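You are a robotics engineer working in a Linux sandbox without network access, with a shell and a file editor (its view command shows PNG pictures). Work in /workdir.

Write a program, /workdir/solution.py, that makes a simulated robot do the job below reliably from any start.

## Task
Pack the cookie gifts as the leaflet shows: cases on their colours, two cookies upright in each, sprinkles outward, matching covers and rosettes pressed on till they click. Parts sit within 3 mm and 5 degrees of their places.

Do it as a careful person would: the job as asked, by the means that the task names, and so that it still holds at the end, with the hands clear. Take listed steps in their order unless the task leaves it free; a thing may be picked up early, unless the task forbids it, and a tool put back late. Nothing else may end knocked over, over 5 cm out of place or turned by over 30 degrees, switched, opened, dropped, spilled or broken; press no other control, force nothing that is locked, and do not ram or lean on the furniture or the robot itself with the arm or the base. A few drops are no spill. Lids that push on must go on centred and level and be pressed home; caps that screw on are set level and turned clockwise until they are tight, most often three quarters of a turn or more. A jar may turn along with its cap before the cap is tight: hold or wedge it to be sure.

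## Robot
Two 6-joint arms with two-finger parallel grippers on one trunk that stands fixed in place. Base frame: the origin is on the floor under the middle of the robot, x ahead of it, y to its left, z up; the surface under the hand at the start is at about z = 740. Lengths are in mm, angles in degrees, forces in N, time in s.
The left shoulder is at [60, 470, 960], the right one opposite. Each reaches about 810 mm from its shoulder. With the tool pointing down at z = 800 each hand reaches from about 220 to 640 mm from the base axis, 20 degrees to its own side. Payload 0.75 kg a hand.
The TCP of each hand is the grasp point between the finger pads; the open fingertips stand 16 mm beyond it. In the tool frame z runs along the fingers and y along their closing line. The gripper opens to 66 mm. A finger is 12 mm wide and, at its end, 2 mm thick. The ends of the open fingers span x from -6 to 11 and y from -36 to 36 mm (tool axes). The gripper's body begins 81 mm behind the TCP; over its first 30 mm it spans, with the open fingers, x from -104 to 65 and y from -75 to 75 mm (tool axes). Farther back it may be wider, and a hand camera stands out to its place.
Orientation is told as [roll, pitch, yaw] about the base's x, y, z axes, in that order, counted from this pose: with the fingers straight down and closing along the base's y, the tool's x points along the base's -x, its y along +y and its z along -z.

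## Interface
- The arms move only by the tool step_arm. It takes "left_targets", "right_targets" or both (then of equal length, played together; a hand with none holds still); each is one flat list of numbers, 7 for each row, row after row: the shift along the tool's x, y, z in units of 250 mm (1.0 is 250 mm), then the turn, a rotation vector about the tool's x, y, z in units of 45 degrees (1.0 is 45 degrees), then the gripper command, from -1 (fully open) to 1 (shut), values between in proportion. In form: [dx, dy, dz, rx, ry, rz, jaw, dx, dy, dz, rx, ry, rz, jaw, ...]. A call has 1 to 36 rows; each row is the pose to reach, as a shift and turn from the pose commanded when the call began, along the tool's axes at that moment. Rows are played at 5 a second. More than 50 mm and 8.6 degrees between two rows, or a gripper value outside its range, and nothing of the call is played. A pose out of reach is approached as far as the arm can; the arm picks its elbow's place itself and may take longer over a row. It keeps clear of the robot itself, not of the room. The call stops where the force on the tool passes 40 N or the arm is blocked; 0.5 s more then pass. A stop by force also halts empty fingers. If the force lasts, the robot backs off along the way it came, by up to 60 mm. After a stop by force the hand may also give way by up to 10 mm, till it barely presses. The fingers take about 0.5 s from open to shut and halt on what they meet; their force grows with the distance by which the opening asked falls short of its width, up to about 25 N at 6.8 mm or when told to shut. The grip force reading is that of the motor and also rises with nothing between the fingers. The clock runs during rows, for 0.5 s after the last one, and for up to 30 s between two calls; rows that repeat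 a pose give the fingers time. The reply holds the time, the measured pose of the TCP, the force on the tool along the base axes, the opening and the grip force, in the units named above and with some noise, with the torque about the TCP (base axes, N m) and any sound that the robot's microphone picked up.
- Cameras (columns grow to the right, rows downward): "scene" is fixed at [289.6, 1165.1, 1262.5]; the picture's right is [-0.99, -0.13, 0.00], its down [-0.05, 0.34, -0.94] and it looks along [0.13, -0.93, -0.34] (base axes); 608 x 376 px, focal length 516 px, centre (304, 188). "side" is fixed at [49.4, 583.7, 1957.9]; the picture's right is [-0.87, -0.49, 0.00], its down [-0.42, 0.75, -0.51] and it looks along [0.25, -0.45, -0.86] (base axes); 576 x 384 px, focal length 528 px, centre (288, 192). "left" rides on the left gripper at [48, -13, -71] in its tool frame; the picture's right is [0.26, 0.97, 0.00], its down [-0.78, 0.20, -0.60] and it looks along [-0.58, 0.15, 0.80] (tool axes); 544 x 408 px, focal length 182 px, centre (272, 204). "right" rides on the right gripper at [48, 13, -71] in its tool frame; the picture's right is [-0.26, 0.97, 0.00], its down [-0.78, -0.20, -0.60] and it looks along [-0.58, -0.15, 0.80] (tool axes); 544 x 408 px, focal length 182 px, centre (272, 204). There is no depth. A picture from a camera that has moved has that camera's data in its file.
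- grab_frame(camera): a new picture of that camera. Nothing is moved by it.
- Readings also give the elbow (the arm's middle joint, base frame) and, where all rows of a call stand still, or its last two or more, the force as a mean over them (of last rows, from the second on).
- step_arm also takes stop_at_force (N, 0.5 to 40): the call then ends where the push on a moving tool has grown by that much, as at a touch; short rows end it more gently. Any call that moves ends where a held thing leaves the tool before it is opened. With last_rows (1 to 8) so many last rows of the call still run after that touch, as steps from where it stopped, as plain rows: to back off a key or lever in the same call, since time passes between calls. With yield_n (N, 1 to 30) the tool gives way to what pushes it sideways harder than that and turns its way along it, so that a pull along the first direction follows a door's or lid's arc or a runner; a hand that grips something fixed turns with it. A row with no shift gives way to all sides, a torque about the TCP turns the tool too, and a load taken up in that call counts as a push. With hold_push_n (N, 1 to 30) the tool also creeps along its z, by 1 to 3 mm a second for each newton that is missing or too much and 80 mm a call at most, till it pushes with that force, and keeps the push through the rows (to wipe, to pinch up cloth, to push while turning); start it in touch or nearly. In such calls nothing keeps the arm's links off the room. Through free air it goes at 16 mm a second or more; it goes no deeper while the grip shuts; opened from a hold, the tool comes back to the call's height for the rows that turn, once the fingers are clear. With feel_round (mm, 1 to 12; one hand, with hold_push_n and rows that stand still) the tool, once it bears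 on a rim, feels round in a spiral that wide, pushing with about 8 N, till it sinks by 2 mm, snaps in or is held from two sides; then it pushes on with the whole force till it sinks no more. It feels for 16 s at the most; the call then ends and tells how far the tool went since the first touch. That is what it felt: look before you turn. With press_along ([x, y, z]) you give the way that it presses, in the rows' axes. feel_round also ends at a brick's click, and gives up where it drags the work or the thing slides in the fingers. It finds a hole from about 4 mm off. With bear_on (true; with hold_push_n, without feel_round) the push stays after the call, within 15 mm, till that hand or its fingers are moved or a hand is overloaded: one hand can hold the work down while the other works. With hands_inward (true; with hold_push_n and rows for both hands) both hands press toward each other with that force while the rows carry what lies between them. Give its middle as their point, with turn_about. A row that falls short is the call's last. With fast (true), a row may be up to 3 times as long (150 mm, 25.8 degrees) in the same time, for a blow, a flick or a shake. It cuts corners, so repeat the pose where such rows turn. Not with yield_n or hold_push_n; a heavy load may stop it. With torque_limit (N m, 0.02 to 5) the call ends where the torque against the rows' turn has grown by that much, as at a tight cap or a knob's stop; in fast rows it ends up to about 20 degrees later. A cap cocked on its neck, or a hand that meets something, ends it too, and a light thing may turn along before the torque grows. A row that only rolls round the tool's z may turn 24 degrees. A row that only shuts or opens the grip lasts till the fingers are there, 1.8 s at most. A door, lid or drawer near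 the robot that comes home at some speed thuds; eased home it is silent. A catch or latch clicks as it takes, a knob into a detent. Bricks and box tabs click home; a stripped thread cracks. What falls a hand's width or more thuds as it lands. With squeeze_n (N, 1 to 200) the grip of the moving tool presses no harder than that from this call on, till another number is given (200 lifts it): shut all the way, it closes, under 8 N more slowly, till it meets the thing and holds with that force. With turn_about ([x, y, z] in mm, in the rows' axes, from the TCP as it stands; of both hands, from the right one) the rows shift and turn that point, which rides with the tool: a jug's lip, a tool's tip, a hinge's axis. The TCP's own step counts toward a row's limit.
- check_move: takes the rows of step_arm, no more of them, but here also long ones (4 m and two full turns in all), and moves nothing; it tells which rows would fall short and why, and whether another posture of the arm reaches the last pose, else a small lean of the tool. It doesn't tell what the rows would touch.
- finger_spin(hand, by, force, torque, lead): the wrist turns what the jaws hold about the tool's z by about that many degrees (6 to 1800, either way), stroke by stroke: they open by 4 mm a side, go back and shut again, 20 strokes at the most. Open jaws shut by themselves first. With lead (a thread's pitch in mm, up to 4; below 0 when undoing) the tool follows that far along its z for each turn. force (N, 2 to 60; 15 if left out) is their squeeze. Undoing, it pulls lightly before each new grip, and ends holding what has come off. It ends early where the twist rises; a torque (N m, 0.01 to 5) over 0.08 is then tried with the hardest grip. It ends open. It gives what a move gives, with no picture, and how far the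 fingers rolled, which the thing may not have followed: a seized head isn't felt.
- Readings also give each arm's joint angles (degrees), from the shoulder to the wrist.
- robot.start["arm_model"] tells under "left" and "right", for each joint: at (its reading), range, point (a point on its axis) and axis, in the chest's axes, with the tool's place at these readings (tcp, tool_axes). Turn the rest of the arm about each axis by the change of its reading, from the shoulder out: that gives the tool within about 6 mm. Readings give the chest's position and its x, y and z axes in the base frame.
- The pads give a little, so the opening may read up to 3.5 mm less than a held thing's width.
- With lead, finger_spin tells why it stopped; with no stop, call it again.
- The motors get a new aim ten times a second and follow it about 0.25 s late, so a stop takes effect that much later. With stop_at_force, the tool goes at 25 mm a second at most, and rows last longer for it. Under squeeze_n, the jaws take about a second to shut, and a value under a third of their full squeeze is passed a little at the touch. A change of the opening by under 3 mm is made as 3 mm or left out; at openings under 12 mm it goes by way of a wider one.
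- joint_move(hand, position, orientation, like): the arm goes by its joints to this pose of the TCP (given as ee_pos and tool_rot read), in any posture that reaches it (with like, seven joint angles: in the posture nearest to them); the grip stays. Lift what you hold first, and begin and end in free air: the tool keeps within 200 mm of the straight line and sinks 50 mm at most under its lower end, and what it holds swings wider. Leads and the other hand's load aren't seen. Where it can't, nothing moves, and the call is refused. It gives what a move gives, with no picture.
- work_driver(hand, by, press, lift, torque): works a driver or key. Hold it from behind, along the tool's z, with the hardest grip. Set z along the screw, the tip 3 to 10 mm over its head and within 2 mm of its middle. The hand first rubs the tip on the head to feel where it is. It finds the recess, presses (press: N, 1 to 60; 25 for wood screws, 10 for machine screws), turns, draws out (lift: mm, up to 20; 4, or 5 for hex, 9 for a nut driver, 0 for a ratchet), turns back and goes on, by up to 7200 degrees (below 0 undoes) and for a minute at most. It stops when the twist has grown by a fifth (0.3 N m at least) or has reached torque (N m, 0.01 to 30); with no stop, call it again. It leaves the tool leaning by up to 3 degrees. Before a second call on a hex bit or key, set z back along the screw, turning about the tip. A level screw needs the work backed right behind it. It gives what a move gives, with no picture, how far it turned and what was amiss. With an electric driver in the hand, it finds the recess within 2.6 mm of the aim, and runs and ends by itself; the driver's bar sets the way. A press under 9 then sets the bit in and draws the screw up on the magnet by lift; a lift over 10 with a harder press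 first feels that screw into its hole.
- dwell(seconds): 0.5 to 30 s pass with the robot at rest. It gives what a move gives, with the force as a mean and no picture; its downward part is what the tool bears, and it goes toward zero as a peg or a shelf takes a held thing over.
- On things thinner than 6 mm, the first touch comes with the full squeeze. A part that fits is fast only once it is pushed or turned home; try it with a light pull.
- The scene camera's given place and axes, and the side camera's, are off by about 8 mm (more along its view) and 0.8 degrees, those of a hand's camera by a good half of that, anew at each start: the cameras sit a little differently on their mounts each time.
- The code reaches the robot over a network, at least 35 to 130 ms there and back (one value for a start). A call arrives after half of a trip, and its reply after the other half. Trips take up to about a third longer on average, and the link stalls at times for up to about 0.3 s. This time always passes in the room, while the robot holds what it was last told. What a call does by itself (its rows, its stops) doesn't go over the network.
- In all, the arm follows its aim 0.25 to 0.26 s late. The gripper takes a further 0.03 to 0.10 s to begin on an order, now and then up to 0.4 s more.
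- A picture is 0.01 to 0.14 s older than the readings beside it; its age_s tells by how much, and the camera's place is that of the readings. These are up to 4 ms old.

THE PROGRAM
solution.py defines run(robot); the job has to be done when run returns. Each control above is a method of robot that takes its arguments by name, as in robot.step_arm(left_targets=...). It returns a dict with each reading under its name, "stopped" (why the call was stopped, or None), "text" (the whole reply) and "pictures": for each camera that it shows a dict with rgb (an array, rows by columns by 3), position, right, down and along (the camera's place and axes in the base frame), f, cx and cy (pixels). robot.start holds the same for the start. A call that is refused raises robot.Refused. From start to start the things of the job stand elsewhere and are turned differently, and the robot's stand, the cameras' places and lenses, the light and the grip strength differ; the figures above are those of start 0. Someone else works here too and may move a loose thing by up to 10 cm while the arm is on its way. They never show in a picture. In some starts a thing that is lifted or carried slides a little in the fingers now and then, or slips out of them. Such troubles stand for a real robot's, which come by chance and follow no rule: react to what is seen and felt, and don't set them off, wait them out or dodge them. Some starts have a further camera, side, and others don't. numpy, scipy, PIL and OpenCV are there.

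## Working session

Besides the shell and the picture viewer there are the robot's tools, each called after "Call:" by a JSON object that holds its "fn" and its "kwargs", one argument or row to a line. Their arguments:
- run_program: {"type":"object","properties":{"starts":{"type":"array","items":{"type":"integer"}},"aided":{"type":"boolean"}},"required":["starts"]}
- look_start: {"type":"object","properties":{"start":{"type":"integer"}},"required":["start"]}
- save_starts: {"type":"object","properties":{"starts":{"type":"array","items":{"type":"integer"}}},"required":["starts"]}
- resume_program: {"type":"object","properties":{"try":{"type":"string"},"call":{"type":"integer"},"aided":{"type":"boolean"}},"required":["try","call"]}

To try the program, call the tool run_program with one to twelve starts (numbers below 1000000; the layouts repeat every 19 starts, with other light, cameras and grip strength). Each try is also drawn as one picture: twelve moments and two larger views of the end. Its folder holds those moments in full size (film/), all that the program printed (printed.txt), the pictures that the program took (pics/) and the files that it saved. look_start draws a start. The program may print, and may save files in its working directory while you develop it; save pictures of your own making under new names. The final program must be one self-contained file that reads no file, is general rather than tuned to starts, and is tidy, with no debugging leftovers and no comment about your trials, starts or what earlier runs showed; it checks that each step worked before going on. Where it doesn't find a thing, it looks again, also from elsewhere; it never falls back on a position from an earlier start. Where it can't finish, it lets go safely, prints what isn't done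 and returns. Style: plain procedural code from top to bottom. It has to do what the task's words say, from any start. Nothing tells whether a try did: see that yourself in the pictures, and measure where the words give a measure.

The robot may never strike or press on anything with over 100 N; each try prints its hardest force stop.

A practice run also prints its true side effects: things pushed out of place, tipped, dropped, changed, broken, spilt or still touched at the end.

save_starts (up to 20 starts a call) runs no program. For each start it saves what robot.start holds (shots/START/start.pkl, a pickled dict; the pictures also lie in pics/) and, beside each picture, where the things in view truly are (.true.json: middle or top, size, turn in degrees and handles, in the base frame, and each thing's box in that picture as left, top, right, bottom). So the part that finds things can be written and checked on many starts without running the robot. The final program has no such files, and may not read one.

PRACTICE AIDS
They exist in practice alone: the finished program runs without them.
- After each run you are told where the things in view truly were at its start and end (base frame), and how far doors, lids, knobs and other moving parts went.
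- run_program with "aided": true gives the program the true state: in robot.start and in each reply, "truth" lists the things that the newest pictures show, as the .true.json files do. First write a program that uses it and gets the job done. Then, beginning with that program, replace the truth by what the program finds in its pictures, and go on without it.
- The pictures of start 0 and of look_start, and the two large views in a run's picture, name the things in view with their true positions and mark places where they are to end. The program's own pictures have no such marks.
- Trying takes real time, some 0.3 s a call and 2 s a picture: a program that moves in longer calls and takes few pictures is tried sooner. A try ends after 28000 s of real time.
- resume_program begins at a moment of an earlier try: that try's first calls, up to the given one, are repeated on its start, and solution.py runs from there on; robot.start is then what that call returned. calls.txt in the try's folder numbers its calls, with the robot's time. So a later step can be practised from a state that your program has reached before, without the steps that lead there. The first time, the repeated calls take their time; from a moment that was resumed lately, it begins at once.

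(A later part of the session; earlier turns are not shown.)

```bash
cd /workdir && cat src/f_*.py src/g_*.py
```

```text
# ---------------------------------------------------------------- the scene

THINGS = {}
LOOSE = ("case", "cover", "rosette", "disc")


def add_thing(name, kind, form, place, colour=None, base=None):
    THINGS[name] = dict(name=name, kind=kind, colour=colour, shape=form, pose=place, base=base,
                        free=FLAT, sure=True, tries=0)
    return THINGS[name]


def of_kind(*kinds):
    return [t for t in THINGS.values() if t["kind"] in kinds]


def family(thing):
    """The thing and all that sits in it or on it."""
    return [thing] + [u for t in THINGS.values() if t["base"] == thing["name"] for u in family(t)]


def others(*things):
    return [t for t in THINGS.values() if t["kind"] != "board" and all(t["name"] != u["name"] for u in things)]


def load_of(hand):
    return next((t for t in THINGS.values() if "held" in t and t["hand"] == hand), None)


def vacant_slots(*holders):
    """The sites (base, seat) in these racks or cases in which no cookie stands."""
    return [(base, seat) for base in holders for seat in SLOTS[base["kind"]]
            if all(apart(base["pose"] @ seat, t["pose"])[0] > 10 for t in family(base)[1:])]


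def lose(thing):
    """Notes that a thing may have fallen."""
    thing.update(base=None, sure=False)
    if thing["kind"] == "cookie":
        thing.update(kind="disc", shape=disc_shape(), pose=thing["pose"] @ inv(LYING))


@contextlib.contextmanager
def counted(thing):
    """Counts the tries with a thing that go wrong, so that the next one goes about it differently."""
    thing["tries"] += 1
    yield
    thing["tries"] -= 1


def relocate(thing, place):
    change = place @ inv(thing["pose"])
    for member in family(thing):
        member["pose"] = twist(untwist(change @ member["pose"]))


def assembly(thing):
    """One shape for the thing's whole family."""
    parts = [(t["shape"], inv(thing["pose"]) @ t["pose"]) for t in family(thing)]
    form = dict(thing["shape"], patches=[], points=np.concatenate([carry(T, f["points"]) for f, T in parts]),
                contrast=np.concatenate([f["contrast"] for f, _ in parts]),
                solids=np.concatenate([f["solids"] @ inv(T) for f, T in parts]))
    for key in ("along", "inward"):
        form[key] = np.concatenate([f[key] @ T[:3, :3].T for f, T in parts])
    for k, (part, T) in enumerate(parts):
        for colour, z, x, y in part["patches"]:
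            spot = carry(T, (x, y, z))
            spots_above = [carry(inv(U), spot) for _, U in parts[k + 1:]]
            if not any(np.all(abs(s[:2]) < f["high"][:2] + 2) for s, (f, _) in zip(spots_above, parts[k + 1:])):
                form["patches"].append((colour, round(spot[2]), *spot[:2]))
    return form


def footprint(thing, place):
    return carry(place, box(*(2 * thing["shape"]["high"][:2]), 0, 0))


def on_board(thing, place, margin=0.0):
    spots = carry(inv(THINGS["board"]["pose"]), footprint(thing, place))[:, :2]
    return bool(np.all(abs(spots) < np.array(BOARD_SIZE) / 2 - margin))


def over_board(place, margin):
    """Whether what falls from this place lands on the board."""
    return bool(np.all(abs(carry(inv(THINGS["board"]["pose"]), place[:3, 3])[:2]) < np.array(BOARD_SIZE) / 2 - margin))


def resting(thing, place):
    """The ways (pose, free directions) in which a thing may lie there: flat, or tipped over the board's edge."""
    flat, board = level(*place[:2, 3], BOARD_Z, yaw_of(place)), THINGS["board"]["pose"]
    local = carry(inv(board), flat[:3, 3])[:2]
    axis = np.argmax(abs(local) - np.array(BOARD_SIZE) / 2)
    beyond, outward = abs(local[axis]) - BOARD_SIZE[axis] / 2, board[:3, axis] * np.sign(local[axis])
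    if beyond < -8 or thing["kind"] not in LOOSE:
        return [(flat, FLAT)]
    extent = max((footprint(thing, flat) - flat[:3, 3]) @ outward) if thing["kind"] != "rosette" else 15.0
    hinge = shift(*(flat[:3, 3] - beyond * outward))
    angle = np.degrees(np.arctan2(BOARD_Z - TABLE_Z, max(extent + beyond, 15)))
    ways = [(flat, FLAT)] * int(beyond < 8)
    ways += [(hinge @ pose(turn=np.cross((0, 0, angle), outward)) @ inv(hinge) @ flat, ANY_WAY)] * int(beyond < extent + 6)
    return ways + [(shift(z=TABLE_Z - BOARD_Z) @ flat, ANY_WAY)] * int(beyond > extent - 6)


def best_fit(views, thing, starts, possible=None, **how):
    """The best of the fits that begin at these (pose, free directions), scored by edges and colours together."""
    form, rest = assembly(thing), others(*family(thing))
    fitter = refine_disc if thing["kind"] == "disc" and "held" not in thing else refine
    fits = [dict(pose=thing["pose"], free=thing["free"], share=0, colour=0, seen=0, score=0)]
    for start, free in starts:
        fit = fitter(views, dict(shape=form, pose=start, free=free), rest, **how)
        fit.update(free=free, colour=colour_share(views, form, fit["pose"], rest))
        fit["score"] = (fit["share"] + fit["colour"]) * min(1, fit["seen"] / (20 * len(views))) ** 0.5
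        if possible is None or possible(thing, fit["pose"]):
            fits.append(fit)
    return max(fits, key=lambda f: f["score"])


def convincing(fit):
    return fit["score"] > 1.05 and fit["share"] > 0.42


def thorough_fit(views, thing, starts, **how):
    """The best fit; unless that is a very good one, fits that begin all round it have their chance as well."""
    fit = best_fit(views, thing, starts, **how)
    if fit["share"] < 0.9:
        ring = [spin(z=way) @ shift(4.5) @ spin(z=-way) for way in range(0, 360, 60)]
        starts = [(fit["pose"] @ step @ spin(z=turn), fit["free"]) for step in ring for turn in start_turns(thing)]
        fit = max(fit, best_fit(views, thing, starts, **how), key=lambda f: f["score"])
    return fit


def start_turns(thing):
    return (0, 15, -15) if thing["kind"] == "rosette" else (0,)


def unclaimed(places, thing):
    """Those of the places at which nothing else is known to be."""
    known = [t for t in others(*family(thing)) if t["sure"] and "held" not in t]
    middle = (0, 0, min(thing["shape"]["high"][2] / 2, 8))
    return [place for place in places if distance_to(carry(place, [middle]), known) > 0.6 * middle[2]]


def candidates(views, thing, centre, half, count):
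    """Where near the centre the thing may lie, as (pose, free directions)."""
    form = assembly(thing)
    places = unclaimed(likely_places(views, form, centre, half, turned_round(form, BOARD_Z), count + 8), thing)
    return [way for place in places[:count] for turn in start_turns(thing)
            for way in resting(thing, place @ spin(z=turn))]


def accept(thing, fit):
    """Takes over a fit, if it is convincing; the thing's frame stays turned as it was, as far as it can."""
    say('fit', thing['name'], *((untwist(inv(thing['pose'])@fit['pose']@spin(z=wrap(yaw_of(fit["pose"]) - yaw_of(thing["pose"]),thing['shape']['period'])-yaw_of(fit["pose"]) + yaw_of(thing["pose"]))).round(1), 'share %.2f col %.2f n %d'%(fit['share'],fit['colour'],fit['seen'])) if 'pose' in fit else ()), '' if convincing(fit) else 'BAD')  #dbg
    if not convincing(fit):
        return False
    turned = yaw_of(inv(thing["pose"]) @ fit["pose"])
    relocate(thing, fit["pose"] @ spin(z=wrap(turned, thing["shape"]["period"]) - turned))
    thing.update(free=fit["free"], sure=True)
    return True


def root_of(thing):
    return root_of(THINGS[thing["base"]]) if thing["base"] else thing


def locate(views, thing, half=14):
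    """Finds a thing that stands on the table, at most half away from where it was."""
    near = candidates(views, thing, thing["pose"][:2, 3], (half, half), 2 if half < 30 else 4)
    return accept(thing, thorough_fit(views, thing, [(thing["pose"], thing["free"])] + near))


def can_lean(thing, place):
    """Whether a thing can rest like this: inside nothing, and touching something or standing on its edge."""
    around = [t for t in others(thing) if t["sure"]]
    points, floor = carry(place, thing["shape"]["points"]), BOARD_Z if on_board(thing, place) else TABLE_Z
    if points[:, 2].min() < floor - 4 or distance_to(points, around) < -5 or not unclaimed([place], thing):
        return False
    return distance_to(carry(place, bulk(thing)), around) < 5 or tilt_of(place) > 80


def locate_fallen(views, thing, half):
    """Finds a thing that may have fallen from where it was, and may lean on something."""
    form, centre = thing["shape"], thing["pose"][:2, 3]
    places = [shift(z=-fall) @ thing["pose"] for fall in range(0, 50, 8)]
    for tilt in range(0, 91 if thing["kind"] == "disc" else 55, 18):
        places += unclaimed(likely_places(views, form, centre, (half, half), tipped(form, tilt), 8), thing)[:2]
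    fit = best_fit(views, thing, [(place, ANY_WAY) for place in places], can_lean, spread=(8, 8, 8, 12, 12, 12))
    for _ in range(2):
        nudges = [(fit["pose"] @ twist(step), ANY_WAY) for step in np.r_[np.eye(6), -np.eye(6)] * (3, 3, 4, 9, 9, 9)]
        fit = max(fit, best_fit(views, thing, nudges, can_lean, reach=4), key=lambda f: f["score"])
    starts = [way for way in resting(thing, fit["pose"]) if unclaimed(way[:1], thing)]
    flat = thorough_fit(views, thing, starts + candidates(views, thing, centre, (half, half), 3))
    say('fallen', 'flat %.2f any %.2f' % (flat['score'], fit['score']), 'tilt %.0f' % tilt_of(fit['pose']), fit['pose'][:3, 3].round())  #dbg
    if fit["score"] < flat["score"] + 0.08 or (tilt_of(fit["pose"]) < 5 and fit["pose"][2, 3] < BOARD_Z + 5):
        return accept(thing, flat)
    if tilt_of(fit["pose"]) < 5:
        fit.update(pose=level(*fit["pose"][:3, 3], yaw_of(fit["pose"])), free=FLAT)
    return accept(thing, fit)


def locate_in_slot(views, disc):
    """Tells whether a fallen cookie has dropped into a slot near by, where it may lean. Then it is a cookie again."""
    cookie, fits = dict(disc, kind="cookie", shape=cookie_shape(), pose=disc["pose"] @ LYING), []
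    for base, seat in vacant_slots(*of_kind("rack", "case")):
        slot = base["pose"] @ seat
        for lean in (0, -11, 11) if norm((slot - cookie["pose"])[:2, 3]) < 45 else ():
            place = slot @ pose((0, 0, 7), (lean, 0, 0)) @ shift(z=-7)
            place = place @ spin(z=180 * (place[:3, 1] @ cookie["pose"][:3, 1] < 0))
            fit = best_fit(views, cookie, [(place, ANY_WAY)], reach=4, spread=(2, 2, 2, 4, 4, 4))
            say('in slot', base['name'], lean, untwist(inv(place) @ fit['pose']).round(1), 'share %.2f col %.2f n %d' % (fit['share'], fit['colour'], fit['seen']))  #dbg
            if convincing(fit) and fit["colour"] > 0.6:
                held_by = base["name"] if base["kind"] == "rack" and not lean else None
                fits.append((0.1 * bool(lean) - fit["score"], len(fits), held_by, place))
    if fits:
        _, _, held_by, place = min(fits)
        disc.update(cookie, pose=place, base=held_by, free=FLAT, sure=True)
    return bool(fits)


def locate_part(views, thing):
    """Finds any thing near where it was: a cookie by its rack, a gift by itself, as it has play in the stand."""
    root = root_of(thing)
    if root is thing or root["kind"] != "stand":
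        return locate(views, root)
    case = next(t for t in of_kind("case") if any(u is thing for u in family(t)))
    before = case["pose"]
    near = likely_places(views, assembly(case), before[:2, 3], (9, 9), turned_round(case["shape"], before[2, 3]), 1)[0]
    if not accept(case, thorough_fit(views, case, [(before, FLAT), (near, FLAT)], reach=4)):
        return locate(views, root)
    moved = shift(*(case["pose"] - before)[:3, 3])
    relocate(case, inv(moved) @ case["pose"])
    relocate(root, moved @ root["pose"])
    return True


# ---------------------------------------------------------------- moving clear of things

HIGH_Z = 880.0                                      # an empty hand at this height passes over everything


def box_points(low, high, spacing):
    """Points on the surface of a box."""
    axes = [np.linspace(a, b, int((b - a) / spacing) + 2) for a, b in zip(low, high)]
    points = np.stack(np.meshgrid(*axes), -1).reshape(-1, 3)
    return points[np.any((points == low) | (points == high), 1)]


def finger_points(width):
    depths = np.array([0, 4, 8, 13, 19, 26, 34, 44, 56, 70, 83])[:, None, None] / 83
    rings = FINGER_HULL[:4] * (1 - depths) + FINGER_HULL[4:8] * depths
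    points = np.concatenate([rings, (rings + rings[:, [1, 3, 0, 2]]) / 2]).reshape(-1, 3) + (0, width / 2, 0)
    return np.concatenate([points, points * (1, -1, 1)])


HAND_BODY = np.concatenate([box_points((-104, -75, -111), (65, 75, -81), 18),
                            box_points((30, -35, -100), (68, 35, -58), 18),
                            box_points((-104, -75, -200), (75, 75, -112), 40)])


def bulk(thing):
    return box_points(thing["shape"]["low"], thing["shape"]["high"], 12)


def distance_to(points, things):
    """How near the points come to any of the things."""
    least = 1000.0
    for thing in things:
        local = carry(inv(thing["pose"]), points)
        local = local[norm(local - np.clip(local, thing["shape"]["low"], thing["shape"]["high"])) < 50]
        if len(local):
            solids = thing["shape"]["solids"]
            least = min(least, (solids[..., :3] @ local.T + solids[..., 3:]).max(1).min())
    return least


def room_for_body(T):
    """How far the gripper's body stays from the board, the things and the leaflet behind the board."""
    points = carry(T, HAND_BODY)
    x, y, z = carry(inv(THINGS["board"]["pose"]), points).T
    leaflet = np.maximum(BOARD_SIZE[0] / 2 + 60 + 0.45 * z - x, abs(y) - 260)
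    return min(z.min(), leaflet.min(), distance_to(points, others()))


def room_for_hand(T, width, obstacles):
    """How far the hand stays from the obstacles; the fingertips may come right down to the board."""
    fingers = carry(T, finger_points(width))
    floor = min(distance_to(fingers, of_kind("board")), fingers[:, 2].min() - TABLE_Z)
    return min(distance_to(fingers, obstacles), floor + 5.5, room_for_body(T) - 8)


def leaning(x, y, z, yaw, lean=0.0, toward=0.0):
    """A tool pose whose fingers point down and by lean toward the given bearing."""
    return pose((x, y, z), carry(spin(z=toward), (0, -lean, 0))) @ spin(z=yaw) @ DOWN


def raised(hand, T, z):
    """The pose at no less than this height, drawn toward the shoulder as far as the arm's reach demands."""
    T = shift(z=max(z - T[2, 3], 0)) @ T
    d = wrist_of(T) - SHOULDER[hand]
    excess = norm(d[:2]) - np.sqrt(REACH ** 2 - d[2] ** 2)
    return shift(*(-max(excess, 0) * unit(d[:2]))) @ T


def park(hand):
    load = load_of(hand)
    travel(hand, leaning(260, SIDE[hand] * 490, 860 if load else 1000, 0), load)


def passes(hand, goals, load):
    """Whether hand and load clear everything between the first of these poses and the last."""
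    points = np.concatenate([finger_points(ARM[hand]["width"]), carry(load["held"], bulk(load))])
    start, end = (inverse(hand, T) - ARM[hand]["offset"] for T in goals)
    for q in [start] + path_to(hand, start, end, 15):
        T = forward(hand, q + ARM[hand]["offset"])
        spots = carry(T, points)
        if spots[:, 2].min() < BOARD_Z + 12 or distance_to(spots, others(load)) < 12 or room_for_body(T) < 15:
            return False
    return True


def travel(hand, goal, load=None):
    """Moves to a pose over everything, once the other hand is away. A load is carried as low as may be."""
    other = HANDS[1 - HANDS.index(hand)]
    if SIDE[other] * tool_pose(other)[1, 3] < 400 and SIDE[hand] * goal[1, 3] < 400:
        park(other)
    ends = tool_pose(hand), goal
    far, turned = apart(*ends)
    if far < 25 and turned < 15:
        return move(hand, goal, stride=12)
    z = HIGH_Z
    if load:
        z = next((z for z in np.arange(min(T[2, 3] for T in ends), 940, 10)
                  if passes(hand, [raised(hand, T, z) for T in ends], load)), 940)
    return move(hand, *[raised(hand, T, z) for T in ends if T[2, 3] < z - 2], goal, stride=28 if load else 38)


# ---------------------------------------------------------------- choosing how to take a thing

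# The height of the fingertips over a thing's underside, the opening on the way there, and its width.
GRIP_Z = {"case": 11.5, "cookie": 39.0, "disc": 1.0, "cover": 20.0, "rosette": 7.0, "stand": 13.0}
OPENING = {"case": 66.0, "cookie": 20.0, "disc": 66.0, "cover": 66.0, "rosette": 52.0, "stand": 38.0}
WIDTH = {"case": 50.8, "cookie": 8.3, "disc": 55.0, "cover": 51.2, "rosette": 34.0, "stand": 18.5}
ROUND = ("rosette", "disc")
STEP_BACK = 55.0                                    # from a grasp to where the hand looks at it
SHOVE_GAP = 8.0                                     # between the fingers and a case that they are about to shove
LAST_RESORT = 150.0                                 # the extra cost of a grasp that a case may slip from


def grasp_at(z, turn, lean, roll=0.0, x=0.0, y=0.0):
    """The tool in a thing's frame: turned about the vertical, leaning about its closing line, rolled across it."""
    rise = 6.5 * abs(np.sin(np.radians(lean))) + 22 * abs(np.sin(np.radians(roll)))
    return shift(x, y, z + rise) @ spin(z=turn) @ spin(x=roll) @ spin(y=lean) @ DOWN @ inv(TIPS)


def true_grasps(kind):
    """Grasps with the pads flat on the thing, and what each costs. A disc is taken slantwise, to be stood up."""
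    if kind == "disc":
        return [(abs(lean - 40) + 0.05 * turn, grasp_at(GRIP_Z[kind], turn, way * lean, x=-0.1 * lean))
                for turn, way in ((0, 1), (180, -1)) for lean in range(32, 57, 4)]
    turns = range(0, 360, 45 if kind == "rosette" else 180)
    return [(abs(lean), grasp_at(GRIP_Z[kind], turn, lean)) for turn in turns for lean in range(-28, 29, 4)]


def rough_grasps(kind):
    """Grasps that reach farther; the thing turns to the pads as they close."""
    if kind == "rosette":
        return [(abs(lean), grasp_at(GRIP_Z[kind], turn, lean))
                for turn in range(0, 360, 15) for lean in range(-44, 45, 4)]
    if kind == "disc":
        return [(abs(lean) + 4 * z, grasp_at(z, turn, lean))
                for z in (1, 4.5) for turn in range(0, 360, 18) for lean in range(-52, 53, 4)]
    grasps = []
    for skew, roll in itertools.product((0, -9, 9, -18, 18), (0, -8, 8, -14, 14, -20, 20, -26, 26)):
        slant = abs(skew) + abs(roll)
        if slant < 27 and (kind == "cover" or abs(roll) < 9):
            cost = 1.2 * abs(skew) + 2 * abs(roll) + LAST_RESORT * (kind == "case" and slant > 9)
            for z, turn, x in itertools.product((5, 12) if kind == "case" else (16,), (0, 180), (0, -14, 14)):
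                y = 0.04 * roll * np.cos(np.radians(turn))
                grasps += [(cost + z + 0.5 * abs(x) + abs(lean), grasp_at(z, turn + skew, lean, roll, x, y))
                           for lean in range(-48, 49, 6)]
    return grasps


def effort(hand, T):
    """What it costs to work at a pose and a step back from it: the straighter the arm, the less exact it is."""
    if not (reachable(hand, T) and reachable(hand, T @ shift(z=-STEP_BACK))):
        return np.inf
    return 0.6 * max(norm(wrist_of(T) - SHOULDER[hand]) - 560, 0)


def plan_placing(thing, place, targets):
    """The cheapest way (cost, hand, grasp, target's number) to take a thing from a place straight to a target."""
    ways = []
    for hand in HANDS:
        for cost, grasp in true_grasps(thing["kind"]):
            cost += effort(hand, place @ grasp)
            for k, target in enumerate(targets) if cost < np.inf else ():
                roll = inverse(hand, place @ grasp)[5] - inverse(hand, target @ grasp)[5]
                ways.append((cost + effort(hand, target @ grasp) + 0.02 * abs(roll), hand, grasp, k))
    obstacles = [t for t in others(thing) if t["name"] != thing["base"]]
    for cost, hand, grasp, k in sorted((w for w in ways if w[0] < np.inf), key=lambda w: w[0])[:80]:
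        if room_for_hand(place @ grasp, OPENING[thing["kind"]], obstacles) > 3 and room_for_body(targets[k] @ grasp) > 6:
            return cost, hand, grasp, k
    return np.inf, None, None, None


def free_spots(thing, keep_clear):
    """Level poses on the board with some room around them, and how much; the nearest first."""
    board, around, spots = THINGS["board"]["pose"], others(thing), []
    turns = [t for t in sorted(range(-180, 180, 30), key=abs) if wrap(t, thing["shape"]["period"]) == t]
    for x, y in itertools.product(np.arange(-125, 60, 15), np.arange(-400, 401, 20)):
        spot = carry(board, (x, y, 0))
        spots.append((norm(spot[:2] - thing["pose"][:2, 3]) + 0.5 * x, tuple(spot)))
    for _, spot in sorted(spots):
        if distance_to(np.add([spot], (0, 0, 8)), around + keep_clear) > 30:
            for turn in turns:
                place = level(*spot, yaw_of(thing["pose"]) + turn)
                if on_board(thing, place, 3):
                    points = carry(place, bulk(thing))
                    yield place, min(distance_to(points, around), distance_to(points, keep_clear) - 12)


def squared(thing, held):
    """The thing's pose in the tool's frame once it has turned and moved to lie flat between the pads."""
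    middle = carry(held, (0, 0, GRIP_Z[thing["kind"]]))
    turn = np.cross(held[:3, 1], (0, np.sign(held[1, 1]), 0)) * (thing["kind"] not in ROUND)
    return pose(middle * (1, 0, 1), unit(turn) * np.degrees(np.arcsin(norm(turn)))) @ shift(*-middle) @ held


def cheapest_grasps(thing, grasps, opening):
    """A few ways (cost, hand, grasp) for each hand that have room; other ones after a try that failed."""
    ways, skip = [], thing["tries"] % 4
    for hand in HANDS:
        costs = sorted(((cost + effort(hand, thing["pose"] @ grasp), hand, grasp) for cost, grasp in grasps),
                       key=lambda way: way[0])
        roomy = (way for way in costs
                 if way[0] < np.inf and room_for_hand(thing["pose"] @ way[2], opening, others(thing)) > 2)
        ways += list(itertools.islice(roomy, 5 + skip))[-5:]
    return sorted(ways, key=lambda way: way[0])


def plan_fetching(thing, ways, targets, keep_clear):
    """One of the ways (hand, grasp, spot) to take a thing to a free spot from which it can go to a target."""
    spots = list(free_spots(thing, keep_clear))
    for limit, gap, goals in ((20, 24, targets), (35, 16, targets), (50, 12, targets), (1000, 12, [])):
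        for spot in (place for place, room in spots if room > gap):
            for cost, hand, grasp in ways:
                T = spot @ inv(squared(thing, inv(grasp)))
                if (cost - ways[0][0] + effort(hand, T) < limit
                        and room_for_hand(T, OPENING[thing["kind"]], others(thing)) > 5):
                    if not goals or plan_placing(thing, spot, goals)[0] < limit + 10:
                        return hand, grasp, spot
                    break
    raise Trouble(f"there is no way to fetch the {thing['name']}")


def touches_behind(case, turn):
    """Places for the shut fingers just off the middle of the case's side that faces -y, once turned so."""
    side, touches = footprint(case, spin(z=-turn))[:, 1].min(), []
    for yaw, lean in itertools.product(range(0, 360, 15), range(-52, 53, 4)):
        touch = grasp_at(4, yaw, lean)
        points = carry(touch, finger_points(0))
        points = points[points[:, 2] < CASE_TOP + 4]
        front = points[points[:, 1] > points[:, 1].max() - 1.5].mean(0)
        touches.append((abs(lean) + 0.2 * abs(wrap(yaw, 90)),
                        spin(z=turn) @ shift(-front[0], side - front[1] - SHOVE_GAP) @ touch))
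    return touches


def awkwardness(case, place):
    """What it would cost to take a case that has come to lie about there."""
    grasps, costs = rough_grasps("case"), []
    for turn in (-8, 8):
        ways = cheapest_grasps(dict(case, pose=place @ spin(z=turn)), grasps, OPENING["case"])
        costs.append(ways[0][0] if ways else 2 * LAST_RESORT)
    return np.mean(costs) + 0.5 * min(norm(place[:3, 3] - shoulder) for shoulder in SHOULDER.values())


def plan_shoving(case):
    """A way (hand, touch, stroke) to shove a case, square to one of its sides, to a better place; or None."""
    best, plan = awkwardness(case, case["pose"]) - 10, None
    for turn in range(0, 360, 90):
        push = (case["pose"] @ spin(z=turn))[:3, 1]
        ways = cheapest_grasps(case, touches_behind(case, turn), 0)
        for length in (25, 50, 75, 100):
            place, stroke = shift(*(length * push)) @ case["pose"], (length + SHOVE_GAP) * push
            ends = [shift(*stroke) @ case["pose"] @ touch for _, _, touch in ways]
            ways = [way for way, T in zip(ways, ends)
                    if effort(way[1], T) < np.inf and room_for_hand(T, 0, others(case)) > 2]
            if not ways or not on_board(case, place, -10) or distance_to(carry(place, bulk(case)), others(case)) < 12:
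                break
            cost = awkwardness(case, place)
            if cost < best:
                best, plan = cost, (*ways[0][1:], stroke)
    return plan
```

```bash
cd /workdir && cat src/h_*.py src/i_*.py
```

```text
# ---------------------------------------------------------------- looking for things

# Where the left hand looks from: position, yaw, lean and the way it leans. The right hand mirrors it.
SURVEY = ((430, 200, 990, 60, 10, 0), (330, 330, 1000, 0, -10, 0), (540, 420, 1000, 0, 12, 0),
          (440, 120, 1010, 0, 3, -40), (540, 100, 960, -85, 20, -40), (400, 60, 980, -120, 5, -50))


def survey(lift=0.0):
    """Views of the whole table from both hands."""
    views = []
    for hand in HANDS:
        s = SIDE[hand]
        if load_of(hand):
            continue
        set_jaw(hand, OPEN)
        for x, y, z, yaw, lean, toward in SURVEY:
            travel(hand, raised(hand, leaning(x, s * y, z + lift, s * yaw, lean, s * toward), 0))
            views.append(look(hand))
    return views


def look_over(spot):
    """Views of a spot from the nearer free hand."""
    hand, views = min(HANDS, key=lambda h: (bool(load_of(h)), -SIDE[h] * spot[1])), []
    toward = np.degrees(np.arctan2(*(spot[:2] - SHOULDER[hand][:2])[::-1]))
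    for yaw in (-80, 0, 80):
        goal = raised(hand, leaning(max(spot[0], 260), spot[1], BOARD_Z + 170, toward + yaw, 5, toward), 0)
        if not yaw or reachable(hand, goal, spare=0.5):
            travel(hand, goal)
            set_jaw(hand, OPEN)
            views.append(look(hand))
    return views


def calibrate(views):
    """Calibrates cameras, arms and colours on the fingers and the board."""
    own = {hand: [view for view in views if view["hand"] == hand] for hand in HANDS}
    for hand in HANDS:
        calibrate_mount(hand, own[hand])
    board = add_thing("board", "board", board_shape(), level(450, 20, BOARD_Z, 0))
    for radii in ((90, 90, 60, 60, 40, 40, 25, 15), (15, 8, 4, 2.5)):
        calibrate_arms(views, [board], radii, (40, 80, 0.01, 0, 0, 2))
    for hand in HANDS:
        gain = BOARD_COLOUR / np.median([board_colour(view, board) for view in own[hand]], 0)
        ARM[hand]["gain"] = ARM[hand]["gain"] * gain
        for view in own[hand]:
            view["image"] *= gain.astype(np.float32)


def fit_anywhere(views, thing):
    return thorough_fit(views, thing, candidates(views, thing, THINGS["board"]["pose"][:2, 3], (260, 560), 3))


def find_anywhere(views, *things):
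    """Finds things on the whole table. Of two that look alike, the one that fits better is placed first."""
    for thing in things:
        thing["sure"] = False
    for thing in sorted(things, key=lambda t: -fit_anywhere(views, t)["score"]) if len(things) > 1 else things:
        fit = fit_anywhere(views, thing)
        if not accept(thing, fit) and fit["score"] > 0.8:
            closer = look_over(fit["pose"][:3, 3])
            accept(thing, thorough_fit(closer, thing, candidates(closer, thing, fit["pose"][:2, 3], (40, 40), 3)))
    return all(thing["sure"] for thing in things)


def find_all(views):
    """Finds the things of the job; for what does not show, the hands look again from other heights."""
    lifts = [-60, 40]

    def find(kind, *entries):
        things = [add_thing(name, kind, form, np.eye(4), colour) for name, form, colour in entries]
        while not find_anywhere(views, *things) and lifts:
            views.extend(survey(lifts.pop(0)))
        for thing in things:
            if not thing["sure"]:
                print(f"The {THINGS.pop(thing['name'])['name']} is not to be found.")

    find("stand", ("stand", stand_shape(), None))
    for k in (1, 2):
        find("rack", (f"rack {k}", rack_shape(full=True), None))
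    find("case", *((colour + " case", case_shape(colour), colour) for colour in COLOURS))
    calibrate_arms(views, list(THINGS.values()), (8, 5, 3, 2.5, 2.5), (10, 10, 0.01, 3, 3, 5))
    for k, (rack, seat) in enumerate(itertools.product(of_kind("rack"), SLOTS["rack"])):
        facing = rack["pose"] @ spin(z=180 * (rack["pose"][0, 1] > 0))      # the near face is looked at first
        add_thing(f"cookie {k + 1}", "cookie", cookie_shape(), facing @ seat, base=rack["name"])
        rack["shape"] = rack_shape()
    find("cover", *((colour + " cover", cover_shape(colour), colour) for colour in COLOURS))
    for k in (1, 2, 3):
        find("rosette", (f"rosette {k}", rosette_shape(), None))


def search(thing, views=()):
    """Looks for a thing that is not where it was: nearby first, then over the whole table."""
    if thing["kind"] == "cookie":
        lose(thing)
    if views and locate(views, thing, 130):
        return
    spot = thing["pose"][:3, 3]
    views = look_over(spot)
    if thing["sure"] and locate(views, thing, 170):
        return
    if thing["kind"] in LOOSE:
        for neighbour in others(thing):
            if neighbour["sure"] and not neighbour["base"] and distance_to([spot], [neighbour]) < 50:
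                locate(views, neighbour)
        if (thing["kind"] == "disc" and locate_in_slot(views, thing)) or locate_fallen(views, thing, 120):
            return
    if not find_anywhere(survey(), thing) and not find_anywhere(survey(-60), thing):
        if thing["kind"] != "stand":
            for member in family(thing):
                del THINGS[member["name"]]
        raise Trouble(f"the {thing['name']} is not to be found")


def find_lost():
    """Finds what may have fallen. A disc that has stayed upright is a cookie again."""
    for thing in [t for t in THINGS.values() if not t["sure"]]:
        search(thing)
        if thing["kind"] == "disc" and tilt_of(thing["pose"] @ LYING) < 24:
            thing.update(kind="cookie", shape=cookie_shape(), pose=thing["pose"] @ LYING, free=FLAT)


# ---------------------------------------------------------------- taking and placing things

COOKIE_JAW = 6.9                                    # holds a cookie with a quarter of the force that breaks it
# Heights over its seat: a held thing clears the gifts beside it, and it is about to touch the seat's rim.
CLEAR_Z = {"case": 40.0, "cookie": 64.0, "disc": 62.0, "cover": 64.0, "rosette": 40.0}
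ENTRY_Z = {"case": 12.0, "cookie": 25.0, "disc": 19.0, "cover": 12.0, "rosette": 9.0}
RELEASE = dict(OPENING, cookie=14.0, rosette=46.0)
PUSH_AT = {"cover": (COVER_TOP, 24.0), "rosette": (15.0, 0.0)}      # height of its top, opening of the fingers
LEAST_WIDTH = {"case": 39.0, "cookie": 7.4, "disc": 46.0, "cover": 41.0, "rosette": 27.0, "stand": 14.0}
SQUEEZE = {"case": 13.0, "disc": 8.0, "cover": 17.0, "rosette": 22.0, "stand": 25.0}       # newtons
# How far a held thing may be off its expected pose, along and about its own axes.
HELD_SPREAD = {"case": (3, 0.3, 3, 0.15, 4, 0.4), "cookie": (3, 0.01, 0.01, 0.01, 1.5, 0.01),
               "disc": (3, 1, 3, 3, 5, 4), "cover": (3, 0.3, 3, 0.15, 4, 0.4), "rosette": (3, 0.6, 3, 0.7, 0.7, 0.7)}
PADS_GIVE = 1.0


def face(hand, thing, grasp, opening):
    """Brings the hand to a step back from its grasp."""
    if thing["kind"] == "cookie":
        set_jaw(hand, 0, squeeze_n=200)             # the gripper counts its steps from here
    set_jaw(hand, opening)
    travel(hand, thing["pose"] @ grasp @ shift(z=-STEP_BACK))


def approach(hand, thing, grasp, opening):
    """Brings the fingers to a thing, looking at it on the way. Returns by how much they miss their place."""
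    planned = thing["pose"]
    face(hand, thing, grasp, opening)
    for back in (STEP_BACK, 26):
        if back < STEP_BACK:
            move(hand, thing["pose"] @ grasp @ shift(z=-back), stride=12)
        view = look(hand)
        seen = locate_part([view], thing)
        if not seen:
            search(root_of(thing), [view])
        far, turned = apart(planned, thing["pose"])
        if far > 12 or turned > 25:
            raise Trouble(f"the {thing['name']} has moved")
        if not seen:
            face(hand, thing, grasp, opening)
    if abs(grasp[2, 1]) > 0.2:                      # rolled fingers have little room beside the thing
        settle(hand, thing["pose"] @ shift(z=14) @ grasp, TIPS[:3, 3], 1.0)
    return norm(settle(hand, thing["pose"] @ grasp, TIPS[:3, 3], 1.0))


def grip(hand, thing, grasp):
    """Closes the fingers on a thing. Tells whether they hold it."""
    if approach(hand, thing, grasp, OPENING[thing["kind"]]) > 4:
        return False
    if thing["kind"] == "cookie":
        set_jaw(hand, COOKIE_JAW)
    else:
        set_jaw(hand, 0, squeeze_n=SQUEEZE[thing["kind"]])
    say('closed', ARM[hand]['width'], ARM[hand]['grip'])  #dbg
    return holds(hand, thing)


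def holds(hand, thing):
    kind = thing["kind"]
    return ARM[hand]["grip"] > 2 and LEAST_WIDTH[kind] < ARM[hand]["width"] < 1.12 * WIDTH[kind] + 3


def squeezed(thing, width):
    """The thing's shape in the grip: cases and covers give across their width."""
    form = thing["shape"]
    if thing["kind"] not in ("case", "cover"):
        return form
    by_lip = thing["kind"] == "case" and width < CASE_LIP[1]
    scale = min((width + PADS_GIVE) / (CASE_LIP[1] if by_lip else WIDTH[thing["kind"]]), 1)
    return dict(form, points=form["points"] * (1, scale, 1), solids=form["solids"] / (1, scale, 1, 1))


def slips(thing, tool):
    """Other poses that a held thing may have slid or swung to."""
    place, grip = thing["pose"], carry(tool, TIPS[:3, 3])
    if thing["kind"] == "cookie":
        return [place @ shift(x) for x in (-2.5, 2.5)]
    return [pose(grip - (0, 0, slid), swung * tool[:3, 1]) @ shift(*-grip) @ place
            for slid in (0, 4, 8, -4) for swung in ((0,) if thing["kind"] == "rosette" else (0, -9, 9))]


def find_held(hand, thing):
    """Looks at how the thing sits in the fingers, where it can only slide and swing. Returns the view."""
    if not holds(hand, thing):
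        raise Trouble(f"the {thing['name']} is no longer in the fingers")
    view = look(hand)
    thing["pose"] = view_tool(view) @ squared(thing, thing["held"])
    if thing["kind"] == "cookie":
        form = cookie_end_shape(np.sign((inv(thing["pose"]) @ view_camera(view))[0, 3]))
    else:
        form = squeezed(thing, ARM[hand]["width"])
    model, how = dict(thing, shape=form), dict(reach=4.5, spread=HELD_SPREAD[thing["kind"]])
    fit = best_fit([view], model, [(thing["pose"], ANY_WAY)], **how)
    if fit["share"] < 0.65:
        restarts = [(place, ANY_WAY) for place in slips(thing, view_tool(view))]
        fit = max(fit, best_fit([view], model, restarts, **how), key=lambda f: f["share"] - 0.08 * (f is not fit))
    say('held', untwist(inv(thing['pose'])@fit['pose']).round(1), 'share %.2f col %.2f n %d'%(fit['share'],fit['colour'],fit['seen']), 'w', ARM[hand]['width'])  #dbg
    thing["doubts"] = thing["doubts"] + 1 if fit["share"] < 0.45 else 0
    if not thing["doubts"]:
        thing.update(pose=fit["pose"], held=inv(view_tool(view)) @ fit["pose"])
    return view


def pick(hand, thing, grasp):
    if not grip(hand, thing, grasp):
        lose(thing)
        raise Trouble(f"the fingers missed the {thing['name']}")
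    ROBOT["heard"] = ""
    thing.update(held=squared(thing, inv(tool_pose(hand)) @ thing["pose"]), base=None, hand=hand, doubts=0)
    move(hand, raised(hand, tool_pose(hand), tool_pose(hand)[2, 3] + 30), stride=8)
    find_held(hand, thing)


def let_go(hand, thing, opening):
    """Opens the fingers, draws them back and returns a view of the thing."""
    held = thing.pop("held")
    if thing["kind"] not in ("case", "cookie"):
        relax(hand)
    relocate(thing, tool_pose(hand) @ held)
    set_jaw(hand, opening)
    for _ in range(3):
        if ARM[hand]["width"] < opening - 5:        # the fingertips are caught beside the thing
            say('CAUGHT', ARM[hand]['width'])  #dbg
            set_jaw(hand, ARM[hand]["width"] - 4)
            move(hand, shift(z=3) @ tool_pose(hand), stride=3, free=False)
            set_jaw(hand, opening)
    move(hand, tool_pose(hand) @ shift(z=-STEP_BACK), stride=12)
    return look(hand)


def leave_on_board(hand, thing, opening):
    """Lets go of a thing on the board, and finds where it has come to rest."""
    view = let_go(hand, thing, opening)
    relocate(thing, level(*thing["pose"][:2, 3], BOARD_Z, yaw_of(thing["pose"])))
    thing["free"] = FLAT
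    if not locate([view], thing):
        search(thing, [view])


def set_down(hand, thing, spot):
    """Puts the held thing on a free spot; from a little higher if it may hang askew."""
    travel(hand, shift(z=18) @ spot @ inv(thing["held"]), thing)
    find_held(hand, thing)
    move(hand, shift(z=8 if thing["doubts"] else -0.5) @ spot @ inv(thing["held"]), stride=5, free=False)
    leave_on_board(hand, thing, RELEASE[thing["kind"]])


def shove(case, hand, touch, stroke):
    approach(hand, case, touch, 0)
    move(hand, shift(*stroke) @ case["pose"] @ touch, stride=8, free=False)
    case.update(held=inv(tool_pose(hand)) @ shift(*(stroke - SHOVE_GAP * unit(stroke))) @ case["pose"], hand=hand)
    leave_on_board(hand, case, 0)


def fetch(thing, targets, keep_clear):
    """Brings a thing to a free spot and returns True; a case that no safe grasp reaches is only shoved nearer."""
    ways = cheapest_grasps(thing, rough_grasps(thing["kind"]), OPENING[thing["kind"]])
    if thing["kind"] == "case" and thing["pose"][2, 3] < BOARD_Z + 4 and all(w[0] > LAST_RESORT for w in ways):
        plan = plan_shoving(thing)
        if plan:
            say('SHOVE', thing['name'], thing['pose'][:2, 3], plan[0], 'lean %.0f' % (180 - tilt_of(plan[1])), plan[2])  #dbg
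            shove(thing, *plan)
            return False
    hand, grasp, spot = plan_fetching(thing, ways, targets, keep_clear)
    say('FETCH', thing['name'], hand, 'cost %.0f lean %.0f' % (ways[0][0], 180 - tilt_of(grasp)), spot[:2, 3], round(yaw_of(spot)))  #dbg
    pick(hand, thing, grasp)
    set_down(hand, thing, spot)
    return True


def lookouts(hand, thing, base, seat):
    """Tool poses beside and over the seat; first those from which the held thing hides the least of the base."""
    form, view, ways = assembly(base), look(hand), []
    near = norm(form["points"][:, :2] - seat[:2, 3]) < 60
    for x, y in itertools.product((0, -25, 25, -50, 50), (0, -25, 25, -60, 60)):
        place = base["pose"] @ shift(x, y, CLEAR_Z[thing["kind"]]) @ seat
        T = place @ inv(thing["held"])
        if (x or y) and not over_board(place, 20):
            continue
        if reachable(hand, T) and room_for_body(T) > 8 and distance_to(carry(place, bulk(thing)), others(thing)) > 7:
            view["q"] = inverse(hand, T) - ARM[hand]["offset"]
            solids = blockers(view, others(thing, *family(base)) + [dict(thing, pose=place)])
            seen = near[outline(view, form, inv(view_camera(view)) @ base["pose"], solids)[0]].sum()
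            ways.append((0.3 * np.hypot(x, y) + effort(hand, T @ shift(z=STEP_BACK / 2)) - seen, len(ways), T))
    say('lookouts', len(ways), [round(-w[0]) for w in sorted(ways)[:3] if w[0] < 1e9])  #dbg
    return [T for _, _, T in sorted(ways)]


def off_seat(hand, thing, base, seat):
    """How the held thing lies from its seat, in the base's axes, both seen in one picture."""
    view = find_held(hand, thing)
    fitted = THINGS[base["base"]] if base["kind"] == "cover" else base
    before = untwist(inv(base["pose"] @ seat) @ thing["pose"]).round(1)  #dbg
    accept(fitted, best_fit([view], fitted, [(fitted["pose"], FLAT)], reach=2, spread=(0.3, 0.3, 0.3, 0, 0, 0.15)))
    say('  OFF', before, untwist(inv(base["pose"] @ seat) @ thing["pose"]).round(1)); truth(thing, base)  #dbg
    return untwist(shift(*-seat[:3, 3]) @ inv(base["pose"]) @ thing["pose"] @ inv(seat) @ shift(*seat[:3, 3]))


def line_up(hand, thing, base, seat):
    """Holds the thing just over the rim of its seat. Tells whether that worked."""
    for _ in range(4):
        goal = shift(z=ENTRY_Z[thing["kind"]]) @ base["pose"] @ seat @ inv(thing["held"])
        settle(hand, goal, thing["held"][:3, 3])
        off = off_seat(hand, thing, base, seat)
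        if thing["doubts"] > 1 and thing["kind"] != "cookie":
            raise Trouble(f"the {thing['name']} sits askew in the fingers")
        if norm(off[:2]) < 0.7 and abs(off[5]) < 1.2 and abs(off[4]) < 2:
            break
    return norm(off[:2]) < 2.5 and norm(off[3:]) < 4


def clicked():
    return "click" in ROBOT["heard"] or "snap" in ROBOT["heard"]


def press_home(hand, goal):
    """Presses straight down, ever harder, until the catch clicks."""
    with contextlib.suppress(Trouble):              # a stop by force ends the pressing
        move(hand, goal, stride=4, free=False)
        aim = inverse(hand, ARM[hand]["aim"])
        levers = np.degrees(numeric_jacobian(lambda q: forward(hand, q)[2:3, 3], ARM[hand]["q"])[1][0]) / 1000
        for force in range(4, 33, 4):
            if clicked() or (force > 8 and tool_pose(hand)[2, 3] > goal[2, 3] + 6):
                break
            play(hand, [aim - SOFTNESS * levers * (force - 2), aim - SOFTNESS * levers * force])
            say('press', force, (tool_pose(hand)[:3, 3] - goal[:3, 3]).round(1), ROBOT['heard'])  #dbg
    return clicked()


def lower(hand, thing, base, seat):
    """Lowers the held thing into its seat. Tells whether it went in."""
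    kind = thing["kind"]
    goal = base["pose"] @ seat @ inv(thing["held"])
    move(hand, shift(z=CLEAR_Z[kind]) @ goal, shift(z=ENTRY_Z[kind] + 8) @ goal, stride=15)
    if not line_up(hand, thing, base, seat):
        return False
    goal = shift(*(base["pose"] @ seat - tool_pose(hand) @ thing["held"])[:3, 3]) @ tool_pose(hand)
    if kind in PUSH_AT and press_home(hand, goal):
        return True
    if kind not in PUSH_AT:
        low = carry(inv(base["pose"]) @ goal, finger_points(ARM[hand]["width"]))[:, 2].min()
        spare = np.clip(STAND_TOP + 0.5 - low, -0.5, 3) if kind == "case" else -0.5
        say('spare', spare)  #dbg
        move(hand, shift(z=spare) @ goal, stride=4, free=False)
    off = off_seat(hand, thing, base, seat)
    if kind == "case":
        return off[2] < spare + 2.5 and abs(off[4]) < 3 and norm(off[:2]) < 3
    return off[2] < 5.5 and abs(off[4]) < 5 and norm(off[:2]) < 3 if kind in PUSH_AT else off[2] < 8


def push_home(hand, thing):
    """Presses a cover or rosette that sits loose on its seat with the fingertips, from above."""
    height, opening = PUSH_AT[thing["kind"]]
    goals = [thing["pose"] @ level(0, 0, height, turn) @ spin(y=lean) @ shift(np.clip(-lean / 3, -6, 6)) @ DOWN @ inv(TIPS)
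             for lean in sorted(range(-30, 31, 3), key=abs) for turn in (90, -90, 0, 180)]
    goal = next((T for T in goals if effort(hand, T) < 20 and room_for_body(T) > 6), None)
    if goal is not None:
        set_jaw(hand, opening)
        move(hand, shift(z=30) @ goal, stride=15)
        settle(hand, shift(z=5) @ goal, carry(inv(goal) @ thing["pose"], (0, 0, height)), 1.0)
        press_home(hand, goal)
        move(hand, shift(z=30) @ tool_pose(hand), stride=10, free=False)
    return clicked()


def leave_seated(hand, thing, base, seat):
    """Lets go of a thing in its seat, and checks that it stays there."""
    loose = thing["kind"] in PUSH_AT and not clicked()
    thing.update(base=None if loose else base["name"], free=FLAT)
    view = let_go(hand, thing, RELEASE[thing["kind"]])
    thing.update(pose=base["pose"] @ seat, base=base["name"])
    fit = best_fit([view], thing, [(thing["pose"], ANY_WAY)], reach=4, spread=(3, 3, 3, 4, 4, 4))
    far, turned = apart(thing["pose"], fit["pose"])
    say('PLACED', thing['name'], untwist(inv(thing["pose"]) @ fit["pose"]).round(1), 'share %.2f col %.2f n %d'%(fit['share'],fit['colour'],fit['seen'])); truth(thing, base)  #dbg
    if thing["kind"] in ("case", "cookie") and (fit["share"] < 0.4 or fit["score"] < 0.95 or far > 4.5 or turned > 7):
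        lose(thing)
        raise Trouble(f"the {thing['name']} does not sit right")
    locate_part([view], thing)
    if loose:
        thing["base"] = None
        if not push_home(hand, thing):
            lose(thing)
            raise Trouble(f"the {thing['name']} does not click")
        thing["base"] = base["name"]


def insert(hand, thing, base, seat):
    """Brings the held thing to its seat, with a few tries from different sides."""
    planned = base["pose"]
    if room_for_body(planned @ seat @ inv(thing["held"])) < 0:
        raise Trouble(f"the {thing['name']} sits askew in the fingers")
    for lookout in lookouts(hand, thing, base, seat)[:4]:
        travel(hand, lookout, thing)
        view = find_held(hand, thing)
        if not locate_part([view], base):
            search(root_of(base), [view])
        elif apart(planned, base["pose"])[0] < 25:
            if lower(hand, thing, base, seat):
                return leave_seated(hand, thing, base, seat)
            say('NOT HOME'); truth(thing, base)  #dbg
            clear = (base["pose"] @ seat @ inv(thing["held"]))[2, 3] + CLEAR_Z[thing["kind"]]
            move(hand, raised(hand, tool_pose(hand), clear), stride=8, free=False)
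        if apart(planned, base["pose"])[0] >= 25:
            raise Trouble(f"the {base['name']} has moved")
    raise Trouble(f"the {thing['name']} does not go into its place")


def specks_on(hand, cookie, side):
    """Looks at the cookie's face on this side of its y. Returns how speckled it is."""
    planned = cookie["pose"]
    spot, heading = carry(planned, (0, 40 * side, 0)), yaw_of(planned) - 90 * side
    goals = [raised(hand, leaning(*spot[:2], HIGH_Z, heading + turn), 0) for turn in (0, -30, 30, -60, 60, -90, 90)]
    travel(hand, next((T for T in goals if reachable(hand, T)), goals[0]))
    set_jaw(hand, OPEN)
    view = look(hand)
    if not locate_part([view], cookie):
        search(root_of(cookie), [view])
    if cookie["kind"] != "cookie" or apart(planned, cookie["pose"])[0] > 20:
        raise Trouble(f"the {cookie['name']} has moved")
    face = np.array([(x, 3.5 * side, z) for x in range(-18, 19) for z in range(35, 49) if np.hypot(x, z - 27) < 22])
    specks = speckled(face_colours(view, cookie["pose"], face, others(cookie))[1])
    say('sprinkles', side, '%.2f' % specks)  #dbg
    return specks


def find_sprinkles(hand, cookie):
    """Turns the cookie's frame, if need be, so that its sprinkles are on its +y side."""
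    ahead = specks_on(hand, cookie, 1)
    if ahead < SPRINKLED and specks_on(hand, cookie, -1) > ahead + SPRINKLED / 3:
        cookie["pose"] = cookie["pose"] @ spin(z=180)


def deliver(thing, sites):
    """Brings a thing to one of the sites (base, seat), by way of a free spot if it lies awkwardly."""
    ready = thing["kind"] not in LOOSE
    for _ in range(5):
        targets = [base["pose"] @ seat for base, seat in sites]
        cost, hand, grasp, k = plan_placing(thing, thing["pose"], targets)
        if hand and (ready or (cost < 45 and thing["free"] == FLAT)):
            say('DELIVER', thing['name'], hand, 'lean %.0f cost %.0f' % (180 - tilt_of(grasp), cost))  #dbg
            pick(hand, thing, grasp)
            return insert(hand, thing, *sites[k])
        if ready:
            break
        ready = fetch(thing, targets, [])
    raise Trouble(f"the {thing['name']} is out of reach")


def lay_aside(hand, thing):
    """Sets the held thing down on the nearest free spot."""
    for spot, room in free_spots(thing, []):
        T = spot @ inv(thing["held"])
        if room > 15 and effort(hand, T) < 20 and room_for_hand(T, OPENING[thing["kind"]], others(thing)) > 5:
            return set_down(hand, thing, spot)
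    raise Trouble(f"there is no room for the {thing['name']}")


def put_back(hand, cookie):
    """Puts the held cookie back into a rack, or else aside."""
    sites = [(rack, seat @ spin(z=turn)) for rack, seat in vacant_slots(*of_kind("rack")) for turn in (0, 180)]
    costs = [effort(hand, rack["pose"] @ seat @ inv(cookie["held"])) for rack, seat in sites]
    if cookie["tries"] > 3 or min(costs, default=np.inf) == np.inf:
        return lay_aside(hand, cookie)
    with counted(cookie):
        insert(hand, cookie, *sites[np.argmin(costs)])


def unload(hand, thing):
    """Gets rid of the held thing, or notes that it is gone."""
    if thing["kind"] == "stand":
        leave_on_board(hand, thing, OPEN if ARM[hand]["width"] > 30 else RELEASE["stand"])
    elif not holds(hand, thing):
        thing["pose"] = tool_pose(hand) @ thing.pop("held")
        say('DROPPED', thing['name'], thing['pose'][:3, 3])  #dbg
        lose(thing)
    elif thing["kind"] == "cookie":
        put_back(hand, thing)
    else:
        lay_aside(hand, thing)


def free_hand(hand):
    """Gets a hand empty and up after a step went wrong."""
    if load_of(hand):
        unload(hand, load_of(hand))
    if tool_pose(hand)[2, 3] < HIGH_Z - 5:
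        set_jaw(hand, ARM[hand]["width"] + 12)
        move(hand, raised(hand, tool_pose(hand), HIGH_Z), stride=15, free=False)
```

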